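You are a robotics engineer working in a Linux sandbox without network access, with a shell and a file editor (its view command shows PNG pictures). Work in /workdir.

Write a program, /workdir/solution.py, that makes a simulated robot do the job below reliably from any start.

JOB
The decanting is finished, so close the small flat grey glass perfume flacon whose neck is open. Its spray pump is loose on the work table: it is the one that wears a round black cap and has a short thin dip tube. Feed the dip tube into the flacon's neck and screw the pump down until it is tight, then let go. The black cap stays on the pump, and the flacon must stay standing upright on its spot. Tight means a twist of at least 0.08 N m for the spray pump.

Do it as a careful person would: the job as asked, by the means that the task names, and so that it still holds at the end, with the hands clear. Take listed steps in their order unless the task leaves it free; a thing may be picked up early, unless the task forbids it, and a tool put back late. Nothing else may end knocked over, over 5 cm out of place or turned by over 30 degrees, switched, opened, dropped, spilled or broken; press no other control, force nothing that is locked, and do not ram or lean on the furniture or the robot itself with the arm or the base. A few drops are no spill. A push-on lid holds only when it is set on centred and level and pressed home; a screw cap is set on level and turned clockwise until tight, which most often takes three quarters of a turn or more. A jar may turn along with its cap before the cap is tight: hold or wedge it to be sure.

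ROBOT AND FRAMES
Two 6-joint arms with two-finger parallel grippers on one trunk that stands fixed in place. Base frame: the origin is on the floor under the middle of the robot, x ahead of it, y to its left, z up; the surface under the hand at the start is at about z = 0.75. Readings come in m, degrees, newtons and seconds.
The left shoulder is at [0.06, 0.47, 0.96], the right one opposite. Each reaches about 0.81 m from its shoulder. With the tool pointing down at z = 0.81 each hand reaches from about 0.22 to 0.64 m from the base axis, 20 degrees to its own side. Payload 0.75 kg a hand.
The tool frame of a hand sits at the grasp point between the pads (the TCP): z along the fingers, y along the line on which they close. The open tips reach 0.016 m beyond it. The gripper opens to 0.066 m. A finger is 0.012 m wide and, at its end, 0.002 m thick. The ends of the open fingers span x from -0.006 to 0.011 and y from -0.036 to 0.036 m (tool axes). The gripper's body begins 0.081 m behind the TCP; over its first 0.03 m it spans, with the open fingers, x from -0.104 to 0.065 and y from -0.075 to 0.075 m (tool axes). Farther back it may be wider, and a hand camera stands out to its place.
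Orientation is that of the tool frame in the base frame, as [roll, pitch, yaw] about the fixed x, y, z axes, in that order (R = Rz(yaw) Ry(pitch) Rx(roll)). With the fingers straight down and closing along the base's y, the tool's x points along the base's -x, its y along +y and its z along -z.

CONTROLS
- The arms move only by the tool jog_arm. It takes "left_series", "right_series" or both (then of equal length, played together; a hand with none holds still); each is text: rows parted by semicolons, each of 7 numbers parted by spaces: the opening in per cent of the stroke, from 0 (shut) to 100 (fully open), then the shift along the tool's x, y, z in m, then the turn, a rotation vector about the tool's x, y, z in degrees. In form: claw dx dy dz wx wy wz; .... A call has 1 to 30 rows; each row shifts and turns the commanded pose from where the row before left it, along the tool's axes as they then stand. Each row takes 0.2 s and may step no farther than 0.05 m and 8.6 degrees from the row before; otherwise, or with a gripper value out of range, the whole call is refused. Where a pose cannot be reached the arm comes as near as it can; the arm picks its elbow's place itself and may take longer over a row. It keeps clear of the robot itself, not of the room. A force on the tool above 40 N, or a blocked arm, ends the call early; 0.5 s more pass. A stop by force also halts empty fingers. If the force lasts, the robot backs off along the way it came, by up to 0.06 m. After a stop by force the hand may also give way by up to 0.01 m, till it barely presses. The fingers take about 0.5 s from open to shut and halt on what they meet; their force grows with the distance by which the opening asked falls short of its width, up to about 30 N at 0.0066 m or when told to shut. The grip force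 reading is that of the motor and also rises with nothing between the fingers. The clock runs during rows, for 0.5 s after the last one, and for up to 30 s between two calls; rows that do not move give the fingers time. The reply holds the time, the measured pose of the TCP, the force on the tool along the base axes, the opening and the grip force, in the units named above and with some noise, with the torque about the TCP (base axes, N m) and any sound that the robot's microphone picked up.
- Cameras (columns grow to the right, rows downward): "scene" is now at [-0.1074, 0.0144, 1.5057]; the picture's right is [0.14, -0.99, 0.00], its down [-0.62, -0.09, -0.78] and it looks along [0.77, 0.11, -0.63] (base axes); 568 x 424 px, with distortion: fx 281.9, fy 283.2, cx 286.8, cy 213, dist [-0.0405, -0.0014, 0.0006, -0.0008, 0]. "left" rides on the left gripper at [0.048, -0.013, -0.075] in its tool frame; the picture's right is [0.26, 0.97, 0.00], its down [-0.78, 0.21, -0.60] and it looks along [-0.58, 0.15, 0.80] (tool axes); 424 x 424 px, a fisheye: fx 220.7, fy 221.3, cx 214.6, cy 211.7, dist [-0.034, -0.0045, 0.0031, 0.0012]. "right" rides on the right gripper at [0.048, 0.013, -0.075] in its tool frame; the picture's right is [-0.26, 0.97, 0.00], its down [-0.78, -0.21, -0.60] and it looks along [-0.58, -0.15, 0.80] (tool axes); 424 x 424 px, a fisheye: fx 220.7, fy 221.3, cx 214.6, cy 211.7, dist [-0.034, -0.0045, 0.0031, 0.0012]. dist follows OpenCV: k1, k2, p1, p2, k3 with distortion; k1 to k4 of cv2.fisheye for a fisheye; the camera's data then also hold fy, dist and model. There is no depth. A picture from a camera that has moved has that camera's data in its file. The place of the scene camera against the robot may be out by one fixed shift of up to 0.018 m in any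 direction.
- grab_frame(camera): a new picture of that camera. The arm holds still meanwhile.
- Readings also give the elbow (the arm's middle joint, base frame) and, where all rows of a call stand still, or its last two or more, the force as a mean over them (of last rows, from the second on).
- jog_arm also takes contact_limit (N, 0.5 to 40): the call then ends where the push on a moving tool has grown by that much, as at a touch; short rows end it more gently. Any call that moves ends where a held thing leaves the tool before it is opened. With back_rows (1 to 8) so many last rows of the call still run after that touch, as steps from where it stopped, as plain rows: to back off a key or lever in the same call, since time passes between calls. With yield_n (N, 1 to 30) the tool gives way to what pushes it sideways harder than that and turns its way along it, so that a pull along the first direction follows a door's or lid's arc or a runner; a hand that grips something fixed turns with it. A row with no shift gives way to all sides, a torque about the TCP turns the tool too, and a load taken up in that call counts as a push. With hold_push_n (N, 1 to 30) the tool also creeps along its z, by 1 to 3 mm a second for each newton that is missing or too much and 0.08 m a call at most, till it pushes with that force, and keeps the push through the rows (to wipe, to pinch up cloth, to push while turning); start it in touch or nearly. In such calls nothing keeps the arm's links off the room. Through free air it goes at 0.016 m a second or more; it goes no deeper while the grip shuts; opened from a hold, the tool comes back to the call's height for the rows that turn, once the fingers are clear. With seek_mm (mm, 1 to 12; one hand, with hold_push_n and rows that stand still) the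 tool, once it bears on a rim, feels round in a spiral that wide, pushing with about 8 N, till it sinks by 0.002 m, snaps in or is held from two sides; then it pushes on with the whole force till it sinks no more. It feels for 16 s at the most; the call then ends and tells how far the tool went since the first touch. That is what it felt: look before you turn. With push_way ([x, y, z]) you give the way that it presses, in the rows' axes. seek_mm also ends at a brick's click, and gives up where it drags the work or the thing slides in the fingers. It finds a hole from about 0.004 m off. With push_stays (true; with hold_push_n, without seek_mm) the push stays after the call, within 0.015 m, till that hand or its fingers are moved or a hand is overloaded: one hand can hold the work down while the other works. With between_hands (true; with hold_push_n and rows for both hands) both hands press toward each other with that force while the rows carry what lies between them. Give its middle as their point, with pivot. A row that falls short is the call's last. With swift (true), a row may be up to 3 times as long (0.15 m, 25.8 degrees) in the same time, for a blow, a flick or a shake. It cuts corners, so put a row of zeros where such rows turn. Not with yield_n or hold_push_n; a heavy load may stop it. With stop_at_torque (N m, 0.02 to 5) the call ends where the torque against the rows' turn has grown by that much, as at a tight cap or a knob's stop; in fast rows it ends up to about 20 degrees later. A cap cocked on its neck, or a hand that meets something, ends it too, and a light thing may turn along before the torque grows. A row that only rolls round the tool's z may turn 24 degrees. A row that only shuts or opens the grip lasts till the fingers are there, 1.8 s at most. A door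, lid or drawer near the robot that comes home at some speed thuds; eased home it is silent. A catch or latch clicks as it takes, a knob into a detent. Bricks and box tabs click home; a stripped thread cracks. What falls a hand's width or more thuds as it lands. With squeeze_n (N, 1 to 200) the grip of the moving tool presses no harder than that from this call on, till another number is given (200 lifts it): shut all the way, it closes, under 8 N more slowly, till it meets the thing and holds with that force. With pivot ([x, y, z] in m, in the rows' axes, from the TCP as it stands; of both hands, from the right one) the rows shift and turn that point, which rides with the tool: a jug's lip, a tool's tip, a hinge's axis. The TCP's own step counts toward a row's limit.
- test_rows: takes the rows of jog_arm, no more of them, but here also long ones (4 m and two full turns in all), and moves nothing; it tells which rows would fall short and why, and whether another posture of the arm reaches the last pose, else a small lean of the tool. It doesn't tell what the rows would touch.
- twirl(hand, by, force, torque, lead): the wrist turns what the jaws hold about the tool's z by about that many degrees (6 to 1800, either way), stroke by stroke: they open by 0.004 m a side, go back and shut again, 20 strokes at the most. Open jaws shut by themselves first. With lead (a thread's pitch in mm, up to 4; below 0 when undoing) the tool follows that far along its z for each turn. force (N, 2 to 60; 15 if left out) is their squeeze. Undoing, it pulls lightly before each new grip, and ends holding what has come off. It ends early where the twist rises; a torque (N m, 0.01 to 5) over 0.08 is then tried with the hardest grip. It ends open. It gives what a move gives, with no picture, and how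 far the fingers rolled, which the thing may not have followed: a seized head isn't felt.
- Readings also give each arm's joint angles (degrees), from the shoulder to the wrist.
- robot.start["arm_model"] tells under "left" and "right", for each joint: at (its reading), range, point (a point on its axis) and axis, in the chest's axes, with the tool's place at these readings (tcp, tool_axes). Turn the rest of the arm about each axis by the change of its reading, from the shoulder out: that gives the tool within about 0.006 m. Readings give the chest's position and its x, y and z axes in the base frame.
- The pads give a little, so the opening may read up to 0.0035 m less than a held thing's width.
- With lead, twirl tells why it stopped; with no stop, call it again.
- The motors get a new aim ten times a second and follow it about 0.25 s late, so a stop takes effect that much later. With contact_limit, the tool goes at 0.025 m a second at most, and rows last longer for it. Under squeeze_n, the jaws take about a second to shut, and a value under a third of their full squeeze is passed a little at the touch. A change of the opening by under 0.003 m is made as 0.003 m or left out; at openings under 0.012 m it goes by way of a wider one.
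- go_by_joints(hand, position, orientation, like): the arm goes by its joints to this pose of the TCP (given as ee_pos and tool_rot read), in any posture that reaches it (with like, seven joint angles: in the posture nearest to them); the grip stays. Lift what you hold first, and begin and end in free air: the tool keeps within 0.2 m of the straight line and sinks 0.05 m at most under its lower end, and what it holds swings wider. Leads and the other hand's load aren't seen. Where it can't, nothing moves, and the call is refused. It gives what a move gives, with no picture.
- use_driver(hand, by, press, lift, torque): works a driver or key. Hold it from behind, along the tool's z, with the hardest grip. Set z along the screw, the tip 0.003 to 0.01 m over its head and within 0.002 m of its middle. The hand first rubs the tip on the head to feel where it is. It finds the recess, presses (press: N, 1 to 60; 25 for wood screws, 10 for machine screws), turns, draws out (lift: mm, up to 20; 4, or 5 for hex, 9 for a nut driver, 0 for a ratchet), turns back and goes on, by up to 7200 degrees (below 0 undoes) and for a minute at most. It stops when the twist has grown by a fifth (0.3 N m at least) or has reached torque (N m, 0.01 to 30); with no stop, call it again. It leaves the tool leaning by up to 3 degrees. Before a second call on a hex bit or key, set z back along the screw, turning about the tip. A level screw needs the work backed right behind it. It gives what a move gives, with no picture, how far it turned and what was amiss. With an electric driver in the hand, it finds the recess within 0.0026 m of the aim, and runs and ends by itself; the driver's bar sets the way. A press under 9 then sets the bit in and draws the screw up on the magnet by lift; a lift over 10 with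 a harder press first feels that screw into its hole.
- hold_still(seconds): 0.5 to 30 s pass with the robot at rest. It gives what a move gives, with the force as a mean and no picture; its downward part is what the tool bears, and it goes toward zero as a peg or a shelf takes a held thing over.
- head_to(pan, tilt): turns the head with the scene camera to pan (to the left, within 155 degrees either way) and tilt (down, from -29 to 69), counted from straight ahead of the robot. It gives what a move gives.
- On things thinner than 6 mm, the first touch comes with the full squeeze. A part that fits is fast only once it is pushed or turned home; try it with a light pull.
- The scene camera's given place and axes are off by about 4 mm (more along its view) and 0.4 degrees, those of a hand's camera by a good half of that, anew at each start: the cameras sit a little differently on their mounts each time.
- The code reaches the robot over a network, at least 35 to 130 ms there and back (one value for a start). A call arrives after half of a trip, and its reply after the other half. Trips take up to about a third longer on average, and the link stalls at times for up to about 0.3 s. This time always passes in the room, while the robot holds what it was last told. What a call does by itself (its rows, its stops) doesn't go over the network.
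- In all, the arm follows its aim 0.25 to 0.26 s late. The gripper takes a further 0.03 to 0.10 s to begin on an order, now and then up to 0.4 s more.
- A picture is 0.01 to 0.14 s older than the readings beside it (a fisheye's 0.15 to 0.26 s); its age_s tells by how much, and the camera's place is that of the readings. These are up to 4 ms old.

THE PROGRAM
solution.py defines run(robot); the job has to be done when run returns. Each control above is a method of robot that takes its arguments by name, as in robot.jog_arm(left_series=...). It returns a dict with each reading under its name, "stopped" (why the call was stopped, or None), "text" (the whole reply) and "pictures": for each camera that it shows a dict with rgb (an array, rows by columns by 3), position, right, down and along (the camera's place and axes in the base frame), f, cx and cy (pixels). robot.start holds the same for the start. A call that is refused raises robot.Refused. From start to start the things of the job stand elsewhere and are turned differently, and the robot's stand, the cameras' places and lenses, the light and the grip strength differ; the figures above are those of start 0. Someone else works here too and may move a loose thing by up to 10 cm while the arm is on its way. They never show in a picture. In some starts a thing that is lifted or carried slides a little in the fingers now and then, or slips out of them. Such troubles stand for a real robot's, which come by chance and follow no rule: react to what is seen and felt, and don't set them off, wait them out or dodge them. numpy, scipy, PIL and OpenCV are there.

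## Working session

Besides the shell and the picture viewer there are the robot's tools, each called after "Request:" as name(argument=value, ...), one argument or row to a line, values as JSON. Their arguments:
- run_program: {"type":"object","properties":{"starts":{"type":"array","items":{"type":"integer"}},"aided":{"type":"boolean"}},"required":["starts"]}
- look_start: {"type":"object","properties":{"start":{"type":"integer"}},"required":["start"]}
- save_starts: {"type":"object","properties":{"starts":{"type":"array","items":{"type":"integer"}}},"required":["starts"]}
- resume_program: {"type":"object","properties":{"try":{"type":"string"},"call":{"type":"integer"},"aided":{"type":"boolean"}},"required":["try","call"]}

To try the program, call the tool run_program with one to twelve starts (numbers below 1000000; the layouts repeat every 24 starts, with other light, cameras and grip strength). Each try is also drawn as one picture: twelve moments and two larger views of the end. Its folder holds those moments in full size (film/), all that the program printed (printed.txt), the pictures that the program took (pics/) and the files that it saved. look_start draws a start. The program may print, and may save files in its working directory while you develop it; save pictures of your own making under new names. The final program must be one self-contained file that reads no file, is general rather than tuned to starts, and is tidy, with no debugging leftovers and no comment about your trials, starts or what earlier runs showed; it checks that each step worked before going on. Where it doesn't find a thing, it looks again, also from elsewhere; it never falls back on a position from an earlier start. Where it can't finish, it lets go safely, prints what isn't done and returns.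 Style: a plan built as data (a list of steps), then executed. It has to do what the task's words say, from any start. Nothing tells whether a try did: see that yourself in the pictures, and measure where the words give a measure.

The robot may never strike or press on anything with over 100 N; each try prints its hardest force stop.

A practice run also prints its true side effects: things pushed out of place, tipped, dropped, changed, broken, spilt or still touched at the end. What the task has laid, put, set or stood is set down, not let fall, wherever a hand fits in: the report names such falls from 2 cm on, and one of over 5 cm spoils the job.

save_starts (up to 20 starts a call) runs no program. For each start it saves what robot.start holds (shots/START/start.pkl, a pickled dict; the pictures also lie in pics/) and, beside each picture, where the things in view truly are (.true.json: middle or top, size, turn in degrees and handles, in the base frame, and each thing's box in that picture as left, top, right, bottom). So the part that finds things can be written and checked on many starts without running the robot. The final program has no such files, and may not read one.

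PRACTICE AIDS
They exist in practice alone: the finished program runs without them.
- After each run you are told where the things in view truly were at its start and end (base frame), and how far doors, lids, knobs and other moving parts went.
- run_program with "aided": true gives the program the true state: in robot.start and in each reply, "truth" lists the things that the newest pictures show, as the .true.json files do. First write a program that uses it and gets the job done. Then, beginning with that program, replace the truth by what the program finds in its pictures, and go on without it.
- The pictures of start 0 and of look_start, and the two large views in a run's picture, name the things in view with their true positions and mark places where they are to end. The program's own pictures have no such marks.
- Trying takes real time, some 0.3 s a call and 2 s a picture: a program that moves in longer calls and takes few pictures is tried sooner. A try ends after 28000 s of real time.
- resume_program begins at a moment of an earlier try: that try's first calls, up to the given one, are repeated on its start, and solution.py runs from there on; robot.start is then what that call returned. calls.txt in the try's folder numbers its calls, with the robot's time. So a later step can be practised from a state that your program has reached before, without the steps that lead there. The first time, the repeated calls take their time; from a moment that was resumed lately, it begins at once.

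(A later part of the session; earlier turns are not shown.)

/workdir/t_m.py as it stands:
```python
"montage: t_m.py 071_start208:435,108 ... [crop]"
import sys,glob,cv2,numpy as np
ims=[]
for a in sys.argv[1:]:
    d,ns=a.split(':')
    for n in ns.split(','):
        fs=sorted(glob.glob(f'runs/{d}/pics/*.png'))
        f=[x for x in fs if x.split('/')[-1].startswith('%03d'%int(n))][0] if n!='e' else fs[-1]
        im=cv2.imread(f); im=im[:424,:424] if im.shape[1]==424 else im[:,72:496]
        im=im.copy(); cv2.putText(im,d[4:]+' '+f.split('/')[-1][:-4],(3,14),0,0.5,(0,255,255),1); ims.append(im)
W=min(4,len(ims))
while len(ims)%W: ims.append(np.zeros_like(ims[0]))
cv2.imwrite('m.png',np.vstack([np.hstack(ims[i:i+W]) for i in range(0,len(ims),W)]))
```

```bash
cd /workdir; cat src/b_vision.py
```

```text
# ---------------------------------------------------------------- vision

CAP_SHAPE = np.vstack([ring(CAP_RADIUS, -CAP_HALF), ring(CAP_RADIUS, CAP_HALF - 0.0005)])
PUMP_SHAPE = np.vstack([CAP_SHAPE, ring(0.001, TUBE_END, 6)])
BODY_SHAPE = np.vstack([slab(FLACON_HALF_WIDTH, FLACON_HALF_DEPTH, 0.003, 0.001 - FLACON_HEIGHT),
                        slab(FLACON_HALF_WIDTH, FLACON_HALF_DEPTH, 0.003, -0.0115),
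                        slab(0.0235, 0.009, 0.0025, -0.0075)])
NECK_SHAPE = np.vstack([ring(0.0048, 0), ring(0.0048, -0.007)])
# The corners of a wide open finger's outline, in the tool's frame.
FINGER_OUTLINE = np.array([[0.013, 0.0472, -0.008], [0.0093, 0.033, 0.016],
                           [-0.001, 0.033, 0.016], [-0.008, 0.033, -0.02]])

# How glass looks across its outline: stations in mm, from the inside outward, and what each step from one to the
# next counts if it begins greyer than the last station, grows brighter, changes its tint or changes its brightness.
Profile = namedtuple("Profile", "shape count stations weights")
BODY = Profile(BODY_SHAPE, 64, [-3.5, -1.8, -0.6, 0.6, 1.8, 3.2, 5.5],
               [[0.13, 0.17, 0.10, -0.07, -0.19, -0.21],
                [-0.06, 0.09, 0.04, 0.04, -0.01, 0.03],
                [0.02, 0.15, 0.34, 0.17, -0.06, -0.29],
                [0.03, 0.05, 0.17, 0.11, -0.13, -0.17]])
NECK = Profile(NECK_SHAPE, 32, [-2.0, -0.8, 0.8, 2.0, 3.5],
               [[0.11, 0.03, -0.04, -0.02],
                [-0.05, 0.26, 0.18, -0.13],
                [-0.06, 0.14, 0.14, -0.03],
                [-0.11, 0.14, 0.18, -0.11]])
LAYERS = {"red": (1, 0, 0), "blue": (0, 0, 1), "light": (0.33, 0.34, 0.33),
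          "pale": (-1, 0, 1), "grey": (-2, 2.6, -0.6)}
MAP_STEP = 0.002
LEAD = 0.15                             # the least score in the head's picture that is worth following
PUMP_SURE, FLACON_SURE = 0.7, 0.35      # the least scores that count anywhere on the table
PUMP_SEEN, FLACON_SEEN = 0.55, 0.6      # and those that confirm a thing where it is expected
TUBE_SEEN, CLOSED_SEEN, FINGERS_SEEN = 0.8, 0.75, 0.22
CAP_SEEN, BODY_SEEN = 0.3, 0.15         # the least shares of the two in the closed flacon's score

Sight = namedtuple("Sight", "place axes score")
NOTHING = Sight(np.array([0.4, 0.0, TABLE]), np.eye(3), 0.0)


def ranked(sights):
    return sorted([*sights, NOTHING], key=lambda sight: -sight.score)


class View:
    """One picture, the camera that took it and, for a hand's camera, that hand's pose and opening."""

    def __init__(self, picture, hand=None, correction=0.0):
        self.picture, self.hand = picture, hand
        self.eye = np.array(picture["position"], float) + correction
        u, _, v = np.linalg.svd(np.column_stack([picture[k] for k in ("right", "down", "along")]))
        self.axes = u @ v
        self.layers = {}
        tints, light = self.layer("grey", 1.5), self.layer("light", 1.5)
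        wooden = (tints < -0.2) & (tints > -0.9) & (light > 4)
        self.wood_tint = np.median(tints[wooden]) if wooden.any() else -0.4
        self.wood_light = np.median(light[wooden]) if wooden.any() else 4.8

    def pixel_at(self, point):
        """The size of a pixel, in metres, at a point."""
        return length(point - self.eye) / self.picture["f"]

    def at_height(self, sight, z):
        """A sighting slid along its line of sight to a known height."""
        ray = sight.place - self.eye
        return sight._replace(place=self.eye + ray * (z - self.eye[2]) / ray[2])

    def project(self, points):
        x, y, z = np.moveaxis((points - self.eye) @ self.axes, -1, 0)
        p, k = self.picture, self.picture["dist"]
        if p["model"] == "fisheye":
            r = np.hypot(x, y) + 1e-12
            t = np.arctan2(r, z)
            gain = t * np.polyval([k[3], k[2], k[1], k[0], 1], t * t) / r
            u, v = x * gain, y * gain
        else:
            x, y = x / z, y / z
            r2 = x * x + y * y
            gain = np.polyval([k[4], k[1], k[0], 1], r2)
            u = x * gain + 2 * k[2] * x * y + k[3] * (r2 + 2 * x * x)
            v = y * gain + 2 * k[3] * x * y + k[2] * (r2 + 2 * y * y)
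        return np.stack([u * p["f"] + p["cx"], v * p["fy"] + p["cy"]], -1)

    def shows(self, points):
        """Whether the lines of sight to these points lie in the picture and pass the hand's own fingers."""
        pixels, size = self.project(points), np.array(self.picture["rgb"].shape[1::-1])
        shown = ((pixels > 3) & (pixels < size - 4)).all(-1)
        if self.hand:
            place, axes, opening = self.hand
            shown &= length(pixels - [self.picture["cx"], self.picture["cy"]]) < 1.02 * self.picture["f"]
            eye, rays = (self.eye - place) @ axes, (points - self.eye) @ axes
            for face in (0.012, 0.007, 0.002, -0.003, -0.008):
                hit = eye + rays * (face - eye[0]) / np.minimum(rays[..., :1], -1e-6)
                shown &= (hit[..., 2] > 0.019) | ((np.abs(hit[..., 1]) < opening / 2 - 0.001) & (hit[..., 2] > -0.055))
        return shown

    def layer(self, name, blur):
        """One mix of the logarithms of the colours."""
        if (name, blur) not in self.layers:
            logs = np.log(cv2.GaussianBlur(np.float32(self.picture["rgb"]), (0, 0), blur) + 10)
            self.layers[name, blur] = logs @ np.float32(LAYERS[name])
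        return self.layers[name, blur]

    def at(self, name, blur, pixels):
        return cv2.remap(self.layer(name, blur), np.float32(pixels), None,
                         cv2.INTER_LINEAR, borderMode=cv2.BORDER_REPLICATE)

    def greyness(self, blur, pixels):
        """About 0 on the table's wood, 1 on what is black, grey or white, and -1 on what is red."""
        return np.clip(1.25 * (1 - self.at("grey", blur, pixels) / self.wood_tint), -1, 1)

    def wood(self, pixels):
        return np.clip(4 * (0.85 - np.abs(self.greyness(1.0, pixels))), 0, 1)

    def glass(self, pixels, wood=0.0, full=1.0):
        """From 0 on wood of the given greyness to 1 on what is greyer by `full` without being dark."""
        bright = np.clip(4 * (self.at("light", 1.0, pixels) - self.wood_light + 0.75), 0, 1)
        return np.clip((self.greyness(1.0, pixels) - wood) / full, 0, 1) * bright

    def across(self, points, normals, places, axes):
        """Pixels of a model's points for many poses, their normals in the picture, and weights for their mean."""
        pixels = self.project(places[:, None] + points @ axes.transpose(0, 2, 1))
        steps = self.project(places[0] + (points + 1e-4 * normals) @ axes[0].T) - pixels[0]
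        shown = self.shows(places[0] + (points + 0.001 * normals) @ axes[0].T)
        return pixels, unit(steps), shown / max(shown.sum(), 0.7 * len(shown))


def outline(shape, eye, count):
    """Points and outward normals on the silhouette of a convex shape."""
    centre = shape.mean(0)
    seen = (shape - eye) @ frame(centre - eye, np.array([0.31, 0.52, 0.79]))
    flat = seen[:, :2] / seen[:, 2:]
    first = cv2.convexHull(np.float32(flat), returnPoints=False).ravel()
    second = np.roll(first, -1)
    run = np.r_[0, np.cumsum(length(flat[second] - flat[first]))]
    where = np.interp((np.arange(count) + 0.5) / count * run[-1], run, np.arange(len(run)))
    a, b = shape[first[where.astype(int)]], shape[second[where.astype(int)]]
    points = a + (b - a) * (where % 1)[:, None]
    normals = unit(np.cross(b - a, points - eye))
    return points, normals * np.sign(((points - centre) * normals).sum(1, keepdims=True))


def scaled(points, factors):
    """Copies of an outline, shrunk or grown about its middle."""
    return points.mean(0) + np.multiply.outer(factors, points - points.mean(0))


def cap_score(view, places, axes, width):
    """How much darker the picture is on the cap's wall than beside it; the glossy top may have any shade."""
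    def steps(points, normals):
        pixels, normals, weights = view.across(points, normals, places, axes)
        outer, inner = pixels + normals * width, pixels - normals * width
        red, blue = (view.at(name, 0.6 * width, outer) - view.at(name, 0.6 * width, inner) for name in ("red", "blue"))
        return red, np.maximum(np.abs(red), np.abs(red - blue)), weights

    eye = (view.eye - places[0]) @ axes[0]
    points, normals = outline(CAP_SHAPE, eye, 64)
    darker, other, weights = steps(points, normals)
    on_top = (points[:, 2] < 1e-6 - CAP_HALF) & (eye[2] < -CAP_HALF)
    marks = np.where(on_top, 0.75 * np.tanh(other / 0.5), np.tanh(darker / 0.5))
    if on_top.any():
        near = points[on_top] * [-1, -1, 1]
        facing = near[:, :2] @ eye[:2] > CAP_RADIUS ** 2
        marks[:, on_top] += 0.6 * facing * np.tanh(steps(near, normals[on_top])[0] / 0.5)
    return marks @ weights


def finger_score(view, places, axes, width):
    """How much darker the picture is on the wide open fingers than beside them."""
    side = np.array([1, -1])[:, None, None]
    corners = FINGER_OUTLINE * side ** np.array([0, 1, 0])
    edge, along = np.divmod(np.r_[0.3:0.92:10j, 1.2:1.8:10j, 2.05:2.6:10j], 1)
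    runs = np.diff(corners, axis=1)[:, edge.astype(int)]
    points = corners[:, edge.astype(int)] + along[:, None] * runs
    normals = unit(np.cross(points - (view.eye - places[0]) @ axes[0], side * runs))
    pixels, normals, _ = view.across(np.vstack(points), np.vstack(normals), places, axes)
    outer, inner = (view.at("red", 0.6 * width, pixels + normals * step) for step in (width, -width))
    return np.tanh((outer - inner) / 0.8).mean(1)


def tube_ridge(view, places, axes, width, stations):
    """How much whiter the picture is on the pump's axis than beside it, at these stations."""
    eye = (view.eye - places[0]) @ axes[0]
    pixels, normals, _ = view.across(np.outer(stations, UP), unit(np.cross(UP, eye)), places, axes)
    aside = normals * (width + 0.0012 / view.pixel_at(places[0]))
    ridge = 0
    for name in ("blue", "pale"):
        on, left, right = (view.at(name, 0.6 * width, pixels + s) for s in (0, aside, -aside))
        ridge = ridge + on - np.maximum(left, right)
    return ridge


def pump_score(view, places, axes, width, shown=TUBE_END):
    """A black cap with a white tube, of which so much, counted from the cap's middle, is in the open."""
    score = cap_score(view, places, axes, width)
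    stations = np.linspace(HOUSING_END - 0.002, TUBE_END - 0.002, 14)
    if shown > stations[1]:
        ridge = tube_ridge(view, places, axes, width, stations[stations < shown])
        score = score + 0.6 * np.tanh(ridge / 0.3).mean(1)
    if shown >= TUBE_END:
        ends = tube_ridge(view, places, axes, width, TUBE_END + width * view.pixel_at(places[0]) * np.array([-1, 1, 2]))
        score = score + 0.15 * np.tanh((ends[:, 0] - np.maximum(ends[:, 1:].max(1), 0)) / 0.6)
    return score


def glass_score(view, places, axes, width):
    """How well the flacon's silhouette parts grey glass from brown wood of a like brightness."""
    eye = (view.eye - places[0]) @ axes[0]
    pixels, normals, weights = view.across(*outline(BODY_SHAPE, eye, 96), places, axes)
    blur = 0.6 * width
    outer, inner = pixels + normals * width, pixels - normals * width
    grey = view.greyness(blur, inner) - np.maximum(view.greyness(blur, outer), -0.15)
    step = np.abs(view.at("light", blur, inner) - view.at("light", blur, outer))
    return (np.tanh(grey / 0.5) * np.clip(2 - step / 0.5, 0, 1)) @ weights


def profile_score(profile, view, places, axes, width):
    """How well a close picture follows the profile of a glass part's outline."""
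    eye, scale = (view.eye - places[0]) @ axes[0], max(1.0, width / 1.5)
    pixels, normals, weights = view.across(*outline(profile.shape, eye, profile.count), places, axes)
    stations = np.array(profile.stations) * 0.001 * scale / view.pixel_at(places[0] + profile.shape.mean(0))
    pixels = np.float32(pixels)[:, :, None] + np.float32(normals[:, None] * stations[:, None])
    grey, light = (view.at(name, blur * scale, pixels.reshape(len(places), -1, 2)).reshape(pixels.shape[:3])
                   for name, blur in (("grey", 1.0), ("light", 0.7)))
    tint = grey / np.float32(view.wood_tint)
    outer = np.minimum(tint[..., -1:], 1.12)
    greyer = np.tanh((outer - tint[..., :-1]) / (0.45 * np.maximum(outer, 0.35))) * np.clip(outer / 0.2, 0, 1)
    brighter = np.tanh(np.diff(light) / 0.12)
    marks = np.concatenate([greyer, brighter, np.tanh(np.abs(np.diff(tint)) / 0.2), np.abs(brighter)], -1)
    return marks @ np.float32(profile.weights).ravel() @ weights


def body_score(view, places, axes, width):
    return profile_score(BODY, view, places, axes, width)


def open_score(view, places, axes, width):
    """The flacon with its bare neck."""
    return body_score(view, places, axes, width) + profile_score(NECK, view, places, axes, width)


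def capped_score(view, places, axes, width):
    """A cap that stands on the neck of a flacon."""
    return cap_score(view, places + SEATED * axes[..., 2], axes * [1, -1, -1], width)


def closed_score(view, places, axes, width):
    return capped_score(view, places, axes, width) + body_score(view, places, axes, width)


def mark(score, view, place, axes, width=1.5):
    return float(score(view, place[None], axes[None], width)[0])


def fit(score, view, guess, moves, doubt, widths, count):
    """Refine a pose by cross-entropy search, judging edges over so many pixels in each round.

    Each row of `moves` is a shift and a turn that span the search at first; `doubt` tells for
    each of them how many times as far the guess may plausibly be off."""
    random = np.random.default_rng(0)
    mean, cover = np.zeros(6), np.eye(6)
    for width in widths:
        tries = mean + random.standard_normal((count, 6)) @ np.linalg.cholesky(cover + 1e-9 * np.eye(6)).T
        tries[0] = mean
        shifts, turns = np.hsplit(tries @ moves, 2)
        marks = score(view, guess.place + shifts, turn(turns) @ guess.axes, width)
        marks = marks - 0.004 * ((tries / doubt) ** 2).sum(1)
        best = tries[np.argsort(-marks)[:count // 10]] - mean
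        mean, cover = mean + best.mean(0), 0.3 * cover + 0.7 * best.T @ best / len(best)
    place, axes = guess.place + mean @ moves[:, :3], turn(mean @ moves[:, 3:]) @ guess.axes
    return Sight(place, axes, mark(score, view, place, axes, widths[-1]))


def refine(score, view, guess, shift, lean, spin=0.0, depth=0.0, pitch=0.0):
    """Fit a thing that is known to about `shift` metres across the line of sight and `depth` along it.

    In degrees, it may `lean` sideways, `pitch` toward the camera and `spin` about the vertical."""
    across, upward, along = frame(guess.place - view.eye, UP).T
    moves = block_diag([shift * across, shift * upward, depth * along],
                       [lean * np.cross(across, UP), pitch * across, spin * UP])
    first = max(1.5, 0.8 * shift / view.pixel_at(guess.place))
    widths = np.round(2 * np.geomspace(first, 1.5, 4)) / 2
    return fit(score, view, guess, moves, 1, [*np.repeat(widths, 3), 1.5, 1.5], 240)


def track(score, view, before, play):
    """A thing within `play` metres of where it was before, unless it has plainly shifted."""
    same = refine(score, view, before, play, 1000 * play, 1000 * play)
    shifted = refine(score, view, before, 0.003, 3, 3)
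    return shifted if shifted.score > same.score + 0.1 else same


def offsets(reach, step=0.0028):
    """A grid of offsets within a circle, the nearest first."""
    grid = choices(*[np.arange(-(reach // step), reach // step + 1) * step] * 2).T
    return grid[np.argsort(length(grid))][:np.sum(length(grid) <= reach)]


def scan(score, view, places, axes, tolerance=0.0025):
    """The best of these places for a thing that is turned this way, judged roughly."""
    width = max(1.0, round(2 * tolerance / view.pixel_at(places[0])) / 2)
    marks = score(view, places, np.broadcast_to(axes, (len(places), 3, 3)), width)
    return Sight(places[np.argmax(marks)], axes, marks.max())


def seek(score, view, guess, reach, turns):
    """Fit a thing that may be `reach` off across the line of sight, and turned by any of these rotation vectors."""
    places = guess.place + offsets(reach) @ frame(guess.place - view.eye, UP).T[:2]
    starts = [scan(score, view, places, axes) for axes in turn(turns) @ guess.axes]
    return ranked(refine(score, view, start, 0.003, 2, spin=3, depth=0.004, pitch=2)
                  for start in [guess, *ranked(starts)[:min(3, len(starts))]])[0]


def seek_open(view, guess):
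    """The flacon with its bare neck; an arm's readings may put it some centimetres from the guess."""
    basis = frame(guess.place - view.eye, UP).T
    tiles = choices((-0.045, -0.015, 0.015, 0.045), (-0.03, 0, 0.03), (-0.025, 0, 0.025)).T @ basis
    starts = [scan(body_score, view, guess.place + tile + offsets(0.021) @ basis[:2], axes)
              for tile in tiles for axes in about("z", (-10, 0, 10)) @ guess.axes]
    sights = [refine(body_score, view, start, 0.003, 3, spin=4, depth=0.005, pitch=2)
              for start in standing(view, starts)[:8]]
    return standing(view, [refine(open_score, view, sight, 0.002, 1.5, spin=2, depth=0.003, pitch=1)
                           for sight in standing(view, sights)[:3]])[0]


def standing(view, sights):
    """Sightings of the flacon, the best first, each marked down unless it is evenly bright with wood round its foot."""
    def weigh(sight):
        points, normals = outline(BODY_SHAPE, (view.eye - sight.place) @ sight.axes, 64)
        foot = (points + 0.006 * normals)[None, points[:, 2] < -0.7 * FLACON_HEIGHT]
        inside = sight.place + scaled(points, (0.2, 0.4, 0.6, 0.8)) @ sight.axes.T
        wood = share(view, view.wood, sight.place + foot @ sight.axes.T)
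        mottled = np.ma.array(view.at("light", 1.0, view.project(inside)), mask=~view.shows(inside)).std() or 1.0
        return sight._replace(score=sight.score * min(1, wood / 0.65) * np.interp(mottled, (0.24, 0.36), (1, 0)))

    return ranked(map(weigh, sights))


def seek_closed(view, guess, reach, tilt=np.eye(3), lean=3):
    """The flacon with the cap on its neck, within reach of a guess and turned any way; None if it is not there."""
    def upright(sight):
        return sight._replace(axes=tilt @ about("z", azimuth(sight.axes[:, 0])))

    flacon = seek(closed_score, view, upright(guess), reach, np.outer(range(-90, 90, 10), UP))
    flacon = refine(closed_score, view, upright(flacon), 0.0015, lean, spin=3, depth=0.005, pitch=lean)
    cap, body = (mark(score, view, flacon.place, flacon.axes) for score in (capped_score, body_score))
    return flacon if cap > CAP_SEEN and body > BODY_SEEN and cap + body > CLOSED_SEEN else None


def mounting_error(view):
    """How far a hand's camera sits from its stated place, in the tool's frame, by where it sees the open fingers."""
    place, axes, opening = view.hand
    across = offsets(0.008, 0.001) @ view.axes.T[:2]
    starts = [scan(finger_score, view, place + across + depth * view.axes[:, 2], axes, 0.001)
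              for depth in np.linspace(-0.012, 0.012, 13)]
    seen = ranked(fit(finger_score, view, start, np.diag([0.001] * 3 + [0] * 3), 4, [2] * 3 + [1.5] * 3 + [1] * 3, 200)
                  for start in ranked(starts)[:4])[0]
    return (place - seen.place) @ axes * (seen.score > FINGERS_SEEN and opening > 0.065)


def table_map(centre, half, z):
    x, y = (np.arange(c - h, c + h, MAP_STEP) for c, h in zip(centre, np.broadcast_to(half, 2)))
    return np.stack([*np.meshgrid(x, y, indexing="ij"), np.full((len(x), len(y)), z)], -1)


def disc(radius):
    return cv2.getStructuringElement(cv2.MORPH_ELLIPSE, (2 * int(radius / MAP_STEP) + 1,) * 2)


def share(view, measure, points):
    """The mean of a measure over those of the points that the picture shows."""
    shown = view.shows(points)
    return float((measure(view.project(points)) * shown).sum() / max(shown.sum(), 0.6 * shown.size))


def blobs(view, grid, values, size):
    """Places of a map where a patch stands out from the bare wood round it, the plainest first."""
    shown = view.shows(grid)
    values = np.where(shown, values, np.median(values[shown]) if shown.any() else 0)
    values = cv2.GaussianBlur(np.float32(values), (0, 0), 0.003 / MAP_STEP)
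    stands = cv2.morphologyEx(values, cv2.MORPH_TOPHAT, disc(size))
    stands = cv2.GaussianBlur(stands, (0, 0), 0.3 * size / MAP_STEP)
    peaks = (stands == cv2.dilate(stands, disc(0.6 * size))) & (stands > 0.05)
    marks = [height * share(view, view.wood, spot + ring(1.5 * size, 0, 48)[None]) ** 2
             for spot, height in zip(grid[peaks], stands[peaks])]
    return grid[peaks][np.argsort(marks)[::-1][:5]]


def search(score, shape, view, spots, poses):
    """Fits of a thing that rests on bare wood at one of the spots, turned like one of the poses."""
    found, sag = [], 0.006 if view.hand else 0.001
    for spot in spots:
        pixel = view.pixel_at(spot)
        widths = [max(1.0, round(2 * w / pixel) / 2) for w in (0.0025, 0.0016, 0.001)]
        starts = ranked(scan(score, view, spot + offsets(0.015) @ np.eye(3)[:2], axes) for axes in poses)
        sight = ranked(fit(score, view, start, np.diag([0.002, 0.002, sag, 0, 0, 5]), [4, 4, 1, 1, 1, 4],
                           np.repeat(widths, 3), 120) for start in starts[:3])[0]
        points, normals = outline(shape, (view.eye - sight.place) @ sight.axes, 48)
        around = sight.place + (points + max(0.006, 3.5 * pixel) * normals)[None] @ sight.axes.T
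        found.append(sight._replace(score=sight.score * min(1, 1.3 * share(view, view.wood, around)) ** 2))
    return found


def search_pump(view, centre, half):
    """Sightings of the lying pump within a window on the table, the best first."""
    grid = table_map(centre, half, TABLE + CAP_RADIUS)
    spots = blobs(view, grid, -view.at("red", 0.6, view.project(grid)), 0.02)
    poses = [frame(heading(a), UP) for a in np.arange(0, 360, 7.5)]
    found = search(pump_score, PUMP_SHAPE, view, spots, poses)
    return ranked(view.at_height(sight, TABLE + CAP_RADIUS) for sight in found)


def search_flacon(view, centre, half):
    """Sightings of the standing flacon within a window on the table, the best first."""
    grid = table_map(centre, np.add(half, 0.03), TABLE + FLACON_HEIGHT / 2)
    spots = blobs(view, grid, view.glass(view.project(grid)), 0.035) + UP * FLACON_HEIGHT / 2
    poses = about("z", range(0, 180, 12))
    found = []
    for sight in search(glass_score, BODY_SHAPE, view, spots, poses):
        points, _ = outline(BODY_SHAPE, (view.eye - sight.place) @ sight.axes, 48)
        rings = sight.place + scaled(points, (1.3, 0.3, 0.6, 0.8)) @ sight.axes.T
        wood = max(0, np.percentile(view.greyness(1.0, view.project(rings[:1])), 35))
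        glassy = share(view, partial(view.glass, wood=wood, full=0.35), rings[1:])
        whole = min(1, 1.3 * view.shows(rings).mean())
        found.append(sight._replace(score=sight.score * min(1, 1.1 * glassy) ** 3 * whole ** 2))
    return ranked(view.at_height(sight, TABLE + FLACON_HEIGHT) for sight in found)


def search_any_flacon(view, centre, half):
    """The same where the cap may stand on its neck and hide much of it."""
    sights = search_flacon(view, centre, half)
    closed = view.hand and sights[0].score > 0.1 and seek_closed(view, sights[0], 0.01)
    return [closed] if closed else sights
```

```bash
cd /workdir; grep -v "^      \(seek\|pump\|flacon\|closed\)" runs/076_start51/debug.txt | cut -c1-220 | head -90; ls runs/076_start51/pics | grep png | head -30
```

```text
  mounting [ 2.1 -0.1 -6.6]
  mounting [ 0.6  0.4 -0.9]
raise the hands
== call 0 t 0
look at the neck
== call 0 t 0
find the flacon
== call 0 t 0
  [4 t=7] scene F[439  66 776] y-93 t0
      search flacon 0.59/0.23 [440.6  69.8 802. ] az 107
  [6 t=10] left C[481  58 760] y-164 t90 F[439  66 776] y-93 t0 P[474  82 760] y-164 t90
      search flacon 0.53/0.06 [432.5  72.7 802. ] az 90
      search flacon 0.59/0.00 [440.8  69.7 802. ] az 106
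find the pump
== call 6 t 10.2
      search pump 0.57/0.39 [471.9  45.9 761. ] az -178
      search pump 1.02/0.21 [472.3  67.4 761. ] az 108
    plan_feed_grip [(inf, 'left', [35, 180]), (inf, 'right', [35, 180])]
take the pump to move it
== call 6 t 10.2
    plan_carry [(17.4, 'left', [-20, 0, 16]), (38.1, 'right', [40, 180, -16])]
  [9 t=20] left C[481  58 760] y-164 t90 F[439  66 776] y-93 t0 P[474  82 760] y-164 t90
      search pump 0.91/0.08 [478.4  58.8 761. ] az 109
      search flacon 0.19/0.11 [431.5  66.5 802. ] az 89
    plan_carry [(12.0, 'left', [-30, 0, 16]), (16.1, 'right', [35, 180, -16])]
  [11 t=23] left C[481  58 760] y-164 t90 F[439  66 776] y-93 t0 P[474  82 760] y-164 t90
      search pump 0.99/0.02 [479.   57.3 761. ] az 108
      search flacon 0.12/0.02 [578.6  30.9 802. ] az 91
    plan_carry [(13.3, 'left', [-30, 0, 16]), (14.0, 'right', [35, 180, -16])]
    move left to [496.2  71.7 833.2] miss [0.1 1.1 0.1] F [-19.  12.   4.] call 12
  [13 t=25] left C[481  58 760] y-164 t90 F[439  66 776] y-93 t0 P[474  82 760] y-164 t90
    move left to [488.3  69.4 803.2] miss [-0.2 -0.9 -0.4] F [ 5. -2.  5.] call 14
  [15 t=26] left C[481  58 760] y-164 t90 F[439  66 776] y-93 t0 P[474  82 760] y-164 t90
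    move left to [485.8  69.1 787.2] miss [-0.4  0.1 -0.2] F [-16.  11.   3.] call 19
  [20 t=31] left C[481  58 760] y-164 t90 F[438  67 776] y-92 t1 P[474  82 760] y-164 t90
    lower True by 13.7 [482.6  68.2 773.3] [15. -5. 10.] call 34
    relax [482.6  68.2 773.3] [15. -5. 10.] -> [482.5  68.  773.4] [-3.  0. -0.] strain [ 0.4 -0.   0.8 -0.2  0.3 -0.4] call 35
  [36 t=46] left C[481  58 760] y-164 t90 F[429  67 776] y-82 t0 P[474  82 760] y-164 t90
    shut ('left', 0.0203, 21.3, array([0.4822, 0.0682, 0.7733]), array([ 4.2, -3.6, -0.6]))
  [38] stop stopped in row 6 (left hand): the held thing left the tool; the commanded pose is now the measured one None
  [38] TEXT stopped in row 6 (left hand): the held thing left the tool; the commanded pose is now the measured one
setback: the left arm was stopped: stopped in row 6 (left hand): the held thing left the tool; the commanded pose is now the measured one
raise the hands
== call 38 t 49.1
    relax [501.6  76.5 843.2] [1. 1. 1.] -> [501.5  76.5 843.3] [12. -7. -2.] strain [-0.   0.  -0.4  0.2  0.5  1.1] call 39
look at the neck
== call 42 t 54.0
find the flacon
== call 42 t 54.0
  [45 t=60] scene F[429  67 776] y-82 t0
      search flacon 0.64/0.19 [426.9  72.1 802. ] az 97
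  [47 t=65] right C[462  49 760] y16 t90 F[429  67 776] y-82 t0 P[455  73 760] y16 t90
      search flacon 0.66/0.01 [429.9  78.  802. ] az 95
      search flacon 0.64/0.00 [426.9  72.1 802. ] az 97
find the pump
== call 47 t 65.1
      search pump 0.70/0.38 [444.5  32.9 761. ] az 98
      search pump 0.97/0.48 [464.   57.1 761. ] az 105
    plan_feed_grip [(inf, 'left', [35, 180]), (inf, 'right', [35, 180])]
take the pump to move it
== call 47 t 65.1
    plan_carry [(29.4, 'left', [-30, 0, 24]), (29.7, 'right', [40, 180, -24])]
  [50 t=77] left C[462  49 760] y16 t90 F[429  67 776] y-82 t0 P[455  73 760] y16 t90
      search pump 0.87/0.23 [456.4  46.7 761. ] az 107
      search flacon 0.30/0.12 [435.3  68.  802. ] az 111
    plan_carry [(15.6, 'left', [5, 0, -16]), (8.0, 'right', [20, 0, -16])]
  [53 t=87] right C[462  49 760] y16 t90 F[429  67 776] y-82 t0 P[455  73 760] y16 t90
      search pump 1.07/0.20 [463.7  58.9 761. ] az 105
      search flacon 0.64/0.07 [430.8  81.4 802. ] az 99
    plan_carry [(40.6, 'left', [-30, 0, 24]), (24.8, 'right', [40, 180, -24])]
  [56 t=95] right C[462  49 760] y16 t90 F[429  67 776] y-82 t0 P[455  73 760] y16 t90
      search pump 0.85/0.56 [464.8  50.5 761. ] az 104
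      search flacon 0.54/0.02 [433.5  73.4 802. ] az 96
    plan_carry [(44.4, 'left', [-30, 0, 24]), (28.0, 'right', [40, 180, -24])]
    move right to [436.2  29.6 834.4] miss [-0.4 -0.2 -0.1] F [5. 5. 4.] call 58
  [59 t=99] right C[462  49 760] y16 t90 F[429  67 776] y-82 t0 P[455  73 760] y16 t90
setback: something holds the right arm back
raise the hands
== call 62 t 102.4
look at the neck
== call 66 t 107.7
find the flacon
== call 66 t 107.7
  [69 t=113] scene F[435  74 776] y-80 t0
      search flacon 0.54/0.19 [433.9  75.1 802. ] az 104
  [72 t=119] left C[462  49 760] y14 t90 F[435  74 776] y-80 t0 P[456  74 760] y14 t90
      search flacon 0.41/0.21 [429.2  76.8 802. ] az 101
      search flacon 0.54/0.00 [433.8  75.1 802. ] az 104
find the pump
== call 72 t 119.3
000_left.png
000_right.png
000_scene.png
005_scene.png
007_left.png
012_left.png
014_left.png
017_left.png
019_left.png
025_left.png
043_left.png
054_scene.png
056_right.png
061_left.png
065_right.png
069_right.png
072_right.png
085_scene.png
089_left.png
094_right.png
100_scene.png
102_left.png
105_left.png
107_left.png
109_left.png
112_left.png
115_left.png
119_right.png
123_right.png
131_scene.png
```

```bash
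cd /workdir; sed -n 278,294p src/e_job.py; cat t_rep.py; cat t_feas.py | head -40; cat t_mc.py
```

```text
            raise Setback("the fingers missed the cap")
        arm.load = Sight(load.place * [1, 0, 1], frame(load.axes[:, 2] * [1, 0, 1], np.array([0, 1.0, 0])), 0)
        self.state = state
        arm.move(arm.place + HOVER * upward(axes))
        if self.see_load(arm.view()).score < PUMP_SEEN:
            raise Setback("the pump is not to be seen in the fingers")

    def see_load(self, view, shown=TUBE_END):
        """The pump in the fingers, as it sat there before unless it has plainly shifted or pivoted."""
        arm, score = self.arm, partial(pump_score, shown=shown)
        if not arm.holds_cap():
            raise Setback("the pump has slipped out of the fingers")
        before = arm.in_base(arm.load)
        pump = track(score, view, before, 0.0005)
        if shown == TUBE_END:
            pivoted = seek(score, view, before, 0.009, np.outer(range(-60, 61, 6), arm.axes[:, 1]))
            pump = pivoted if pivoted.score > pump.score + 0.15 else pump
from t_feas import *
import glob,io,contextlib
def hview(d,n,mount=0,op=0.066):
    p=pic(d,n); sg=-1 if 'left' in n else 1
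    C=np.column_stack([[-0.26*sg,0.97,0],[-0.78,-0.21*sg,-0.60],[-0.58,-0.15*sg,0.80]]); u,_,v=np.linalg.svd(C); C=u@v
    A=np.column_stack([p[k] for k in ('right','down','along')])@C.T; u,_,v=np.linalg.svd(A); A=u@v
    place=np.array(p['position'])-A@[0.048,0.013*sg,-0.075]
    return View(p,(place,A,op),A@(mount*np.ones(3)))
if __name__=='__main__':
  d='runs/075_start243'; job=make(d); m=mounting_error(hview(d,'000_left')); print('mount',m*1e3)
  for sc,h in (('005_scene','007_left'),('011_scene','013_left'),('017_scene','019_left')):
    v0=View(pic(d,sc)); job.table.chart(v0); v=hview(d,h,m); below=np.r_[v.eye[:2],TABLE]; half=1.2*(v.eye[2]-TABLE)
    F=job.table.flacon=search_flacon(v,below,half)[0]; c=job.table.corner.copy(); job.table.align(v0); P=job.pump=search_pump(v,below,half)[0]
    print('flacon',F.place*1e3,azimuth(F.axes[:,0]),F.score,'pump',P.place*1e3,job.lying()[1],P.score,'shift',(job.table.corner-c)*1e3,'edge',1e3*(0.5+job.table.room(np.array([0.5,0.06]))),'eye',v.eye*1e3)
    grips=choices(range(-50,41,5),(0,180),range(-24,25,8))
    for arm in job.arms:
        places,axes=grip_pose(*job.lying(),*grips); G=[];S_=[];GF=[]
        for hh in (0,HOVER/2,HOVER):
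            q=arm.linkage.joints(places+hh*upward(axes),axes); cov=balls(arm,q,PICK_OPENING); S_.append(arm.linkage.slack(q)); G.append(job.table.gap(cov,False)); GF.append((job.table.from_flacon(cov[0])-cov[1]).min(-1))
        S_,G,GF=(np.min(x,0) for x in (S_,G,GF)); k=np.argsort(-np.where(S_>0,np.minimum(G,GF),-1))[:4]
        for i in k: print('  ',arm.side,grips[:,i],'slack %.0f clutter %.1f flacon %.1f'%(S_[i],G[i]*1e3,GF[i]*1e3))
import sys,json,pickle,numpy as np,cv2
import solution as S
from solution import *
np.set_printoptions(precision=1,suppress=True,linewidth=200)
class R:
    Refused=Exception
def pic(d,n):
    p=json.load(open(f'{d}/pics/{n}.json')); p['rgb']=cv2.imread(f'{d}/pics/{n}.png')[...,::-1].copy(); return p
def make(d,n='005_scene'):
    r=R(); r.start=pickle.load(open('shots/0/start.pkl','rb')); job=Job(r); job.table.chart(View(pic(d,n))); return job
if __name__=='__main__':
  for d,F,yaw in (('runs/071_start212',(0.494,-0.136),-18),('runs/071_start215',(0.512,0.004),-107),('runs/071_start208',(0.48,-0.025),-42)):
    job=make(d); best=[]
    ch=S.cheapest
    def cheap(c,w): best.append(np.min(c)); return np.unravel_index(np.argmin(c),np.shape(c))
    S.cheapest=cheap; print(d)
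    for dx in (-0.02,0,0.02,0.035):
        row=[]
        for dy in (-0.03,0,0.03):
            job.table.flacon=Sight(np.array([F[0]+dx,F[1]+dy,0.802]),about('z',yaw),1); out=[]
            for arm in job.arms:
                job.arm=arm; job.feeds=[]; t=job.plan_feed()[0]; out.append('%5.0f@%3d(%3.0f)'%(best[-1],t,job.feed_costs(arm,AROUND).min()))
            s=job.plan_stroke(); out.append('S%5.0f %s%3d'%(best[-1],s.arm.side[0],s.span))
            row.append(' '.join(out))
        print(dx,' | '.join(row))
    S.cheapest=ch
from t_rep import *
from multiprocessing import Pool
import os
def truth(s):
    out={}
    for f in ('scene','left','right'):
        T=json.load(open(f'shots/{s}/pics/000_{f}.true.json')); T=T if isinstance(T,list) else T['things']
        for t in T:
            if t['name']=='small perfume flacon': out['F']=t
            if t['name']=='round flacon cap': out['C']=t
    return out
def lay(s):
    for d in sorted(glob.glob('runs/0[5-7]*'))[::-1]:
        if int(d.split('start')[1])%24==s and os.path.exists(d+'/debug.txt'):
            t=open(d+'/debug.txt').read()
            import re
            C=re.search(r'C\[(.*?)\] y(\S+) t90',t); F=re.search(r'F\[(.*?)\] y(\S+)',t); f=re.findall(r'search flacon (\S+)/\S+ \[(.*?)\]',t)
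            sc=[x.split('/')[-1][:-4] for x in sorted(glob.glob(d+'/pics/*scene.png'))]
            if C and F and len(sc)>1 and 'find the pump' in t: return d,sc[1],np.array(C[1].split(),float)/1e3,float(C[2]),np.array(F[1].split(),float)/1e3,float(F[2]),np.array(f[0][1].split(),float)/1e3
def one(a):
    s,k,moved=a; d,sc,C,cy,F,fy,head=lay(s); job=make(d,sc); r=np.random.default_rng(1000*s+k+500*moved)
    e=np.r_[r.uniform(-0.014,0.014,2),0]; job.table.corner=job.table.corner+(F+e-head)[:2]+r.uniform(-0.005,0.005,2)
    job.table.flacon=Sight(np.r_[(F+e)[:2],0.802],about('z',fy),1); tube=cy-90
    if moved:
        while 1:
            P=C+heading(r.uniform(0,360))*r.uniform(0.03,0.1); tube=r.uniform(0,360)
            pts=np.array([P+e+u*heading(tube) for u in (-0.014,0,0.02,0.047)])
            if job.table.from_flacon(pts).min()>0.02 and job.table.room(pts).min()>0.0: break
        C=P
    job.pump=Sight(np.r_[(C+e)[:2]+r.uniform(-0.004,0.004,2),0.761],frame(heading(tube),UP),1)
    best=[]; S.cheapest=lambda c,w:(best.append(np.min(c)),np.unravel_index(np.argmin(c),np.shape(c)))[1]
    g=min(p.cost for p in job.plan_feed_grip()); c=min(p.cost for p in job.plan_carry()) if g>=8 else g
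    fs=[]
    if not moved:
        for arm in job.arms:
            job.arm=arm; job.feeds=[]; job.plan_feed(); fs.append(best[-1])
        job.plan_stroke(); st=best[-1]
    else: fs=[0,0]; st=0
    return s,moved,c,min(fs),st,*(job.pump.place[:2]-job.table.flacon.place[:2]),tube,job.table.room(job.pump.place),job.pump.place[0]
if __name__=='__main__':
    N=int(sys.argv[1]); M=int(sys.argv[2])
    with Pool(os.cpu_count()) as p: R=np.array(p.map(one,[(s,k,m) for s in range(24) for m,n in ((0,N),(1,M)) for k in range(n)],1))
    pickle.dump(R,open('mc.pkl','wb'))
    for s in range(24):
        a=R[(R[:,0]==s)&(R[:,1]==0)]; b=R[(R[:,0]==s)&(R[:,1]==1)]
        print(s,'pick',np.sort(a[:,2]).round(0)[[0,len(a)//2,-2,-1]],'feed %.0f stroke %.0f'%(a[:,3].max(),a[:,4].max()),'moved',np.sort(b[:,2]).round(0))
    np.set_printoptions(precision=3); print(R[~np.isfinite(R[:,2])][:,[0,1,5,6,7,8,9]])
```

```bash
cd /workdir; python t_m.py 076_start51:5,7,12,19,25,43,56,61
```

```text
(no output)
```

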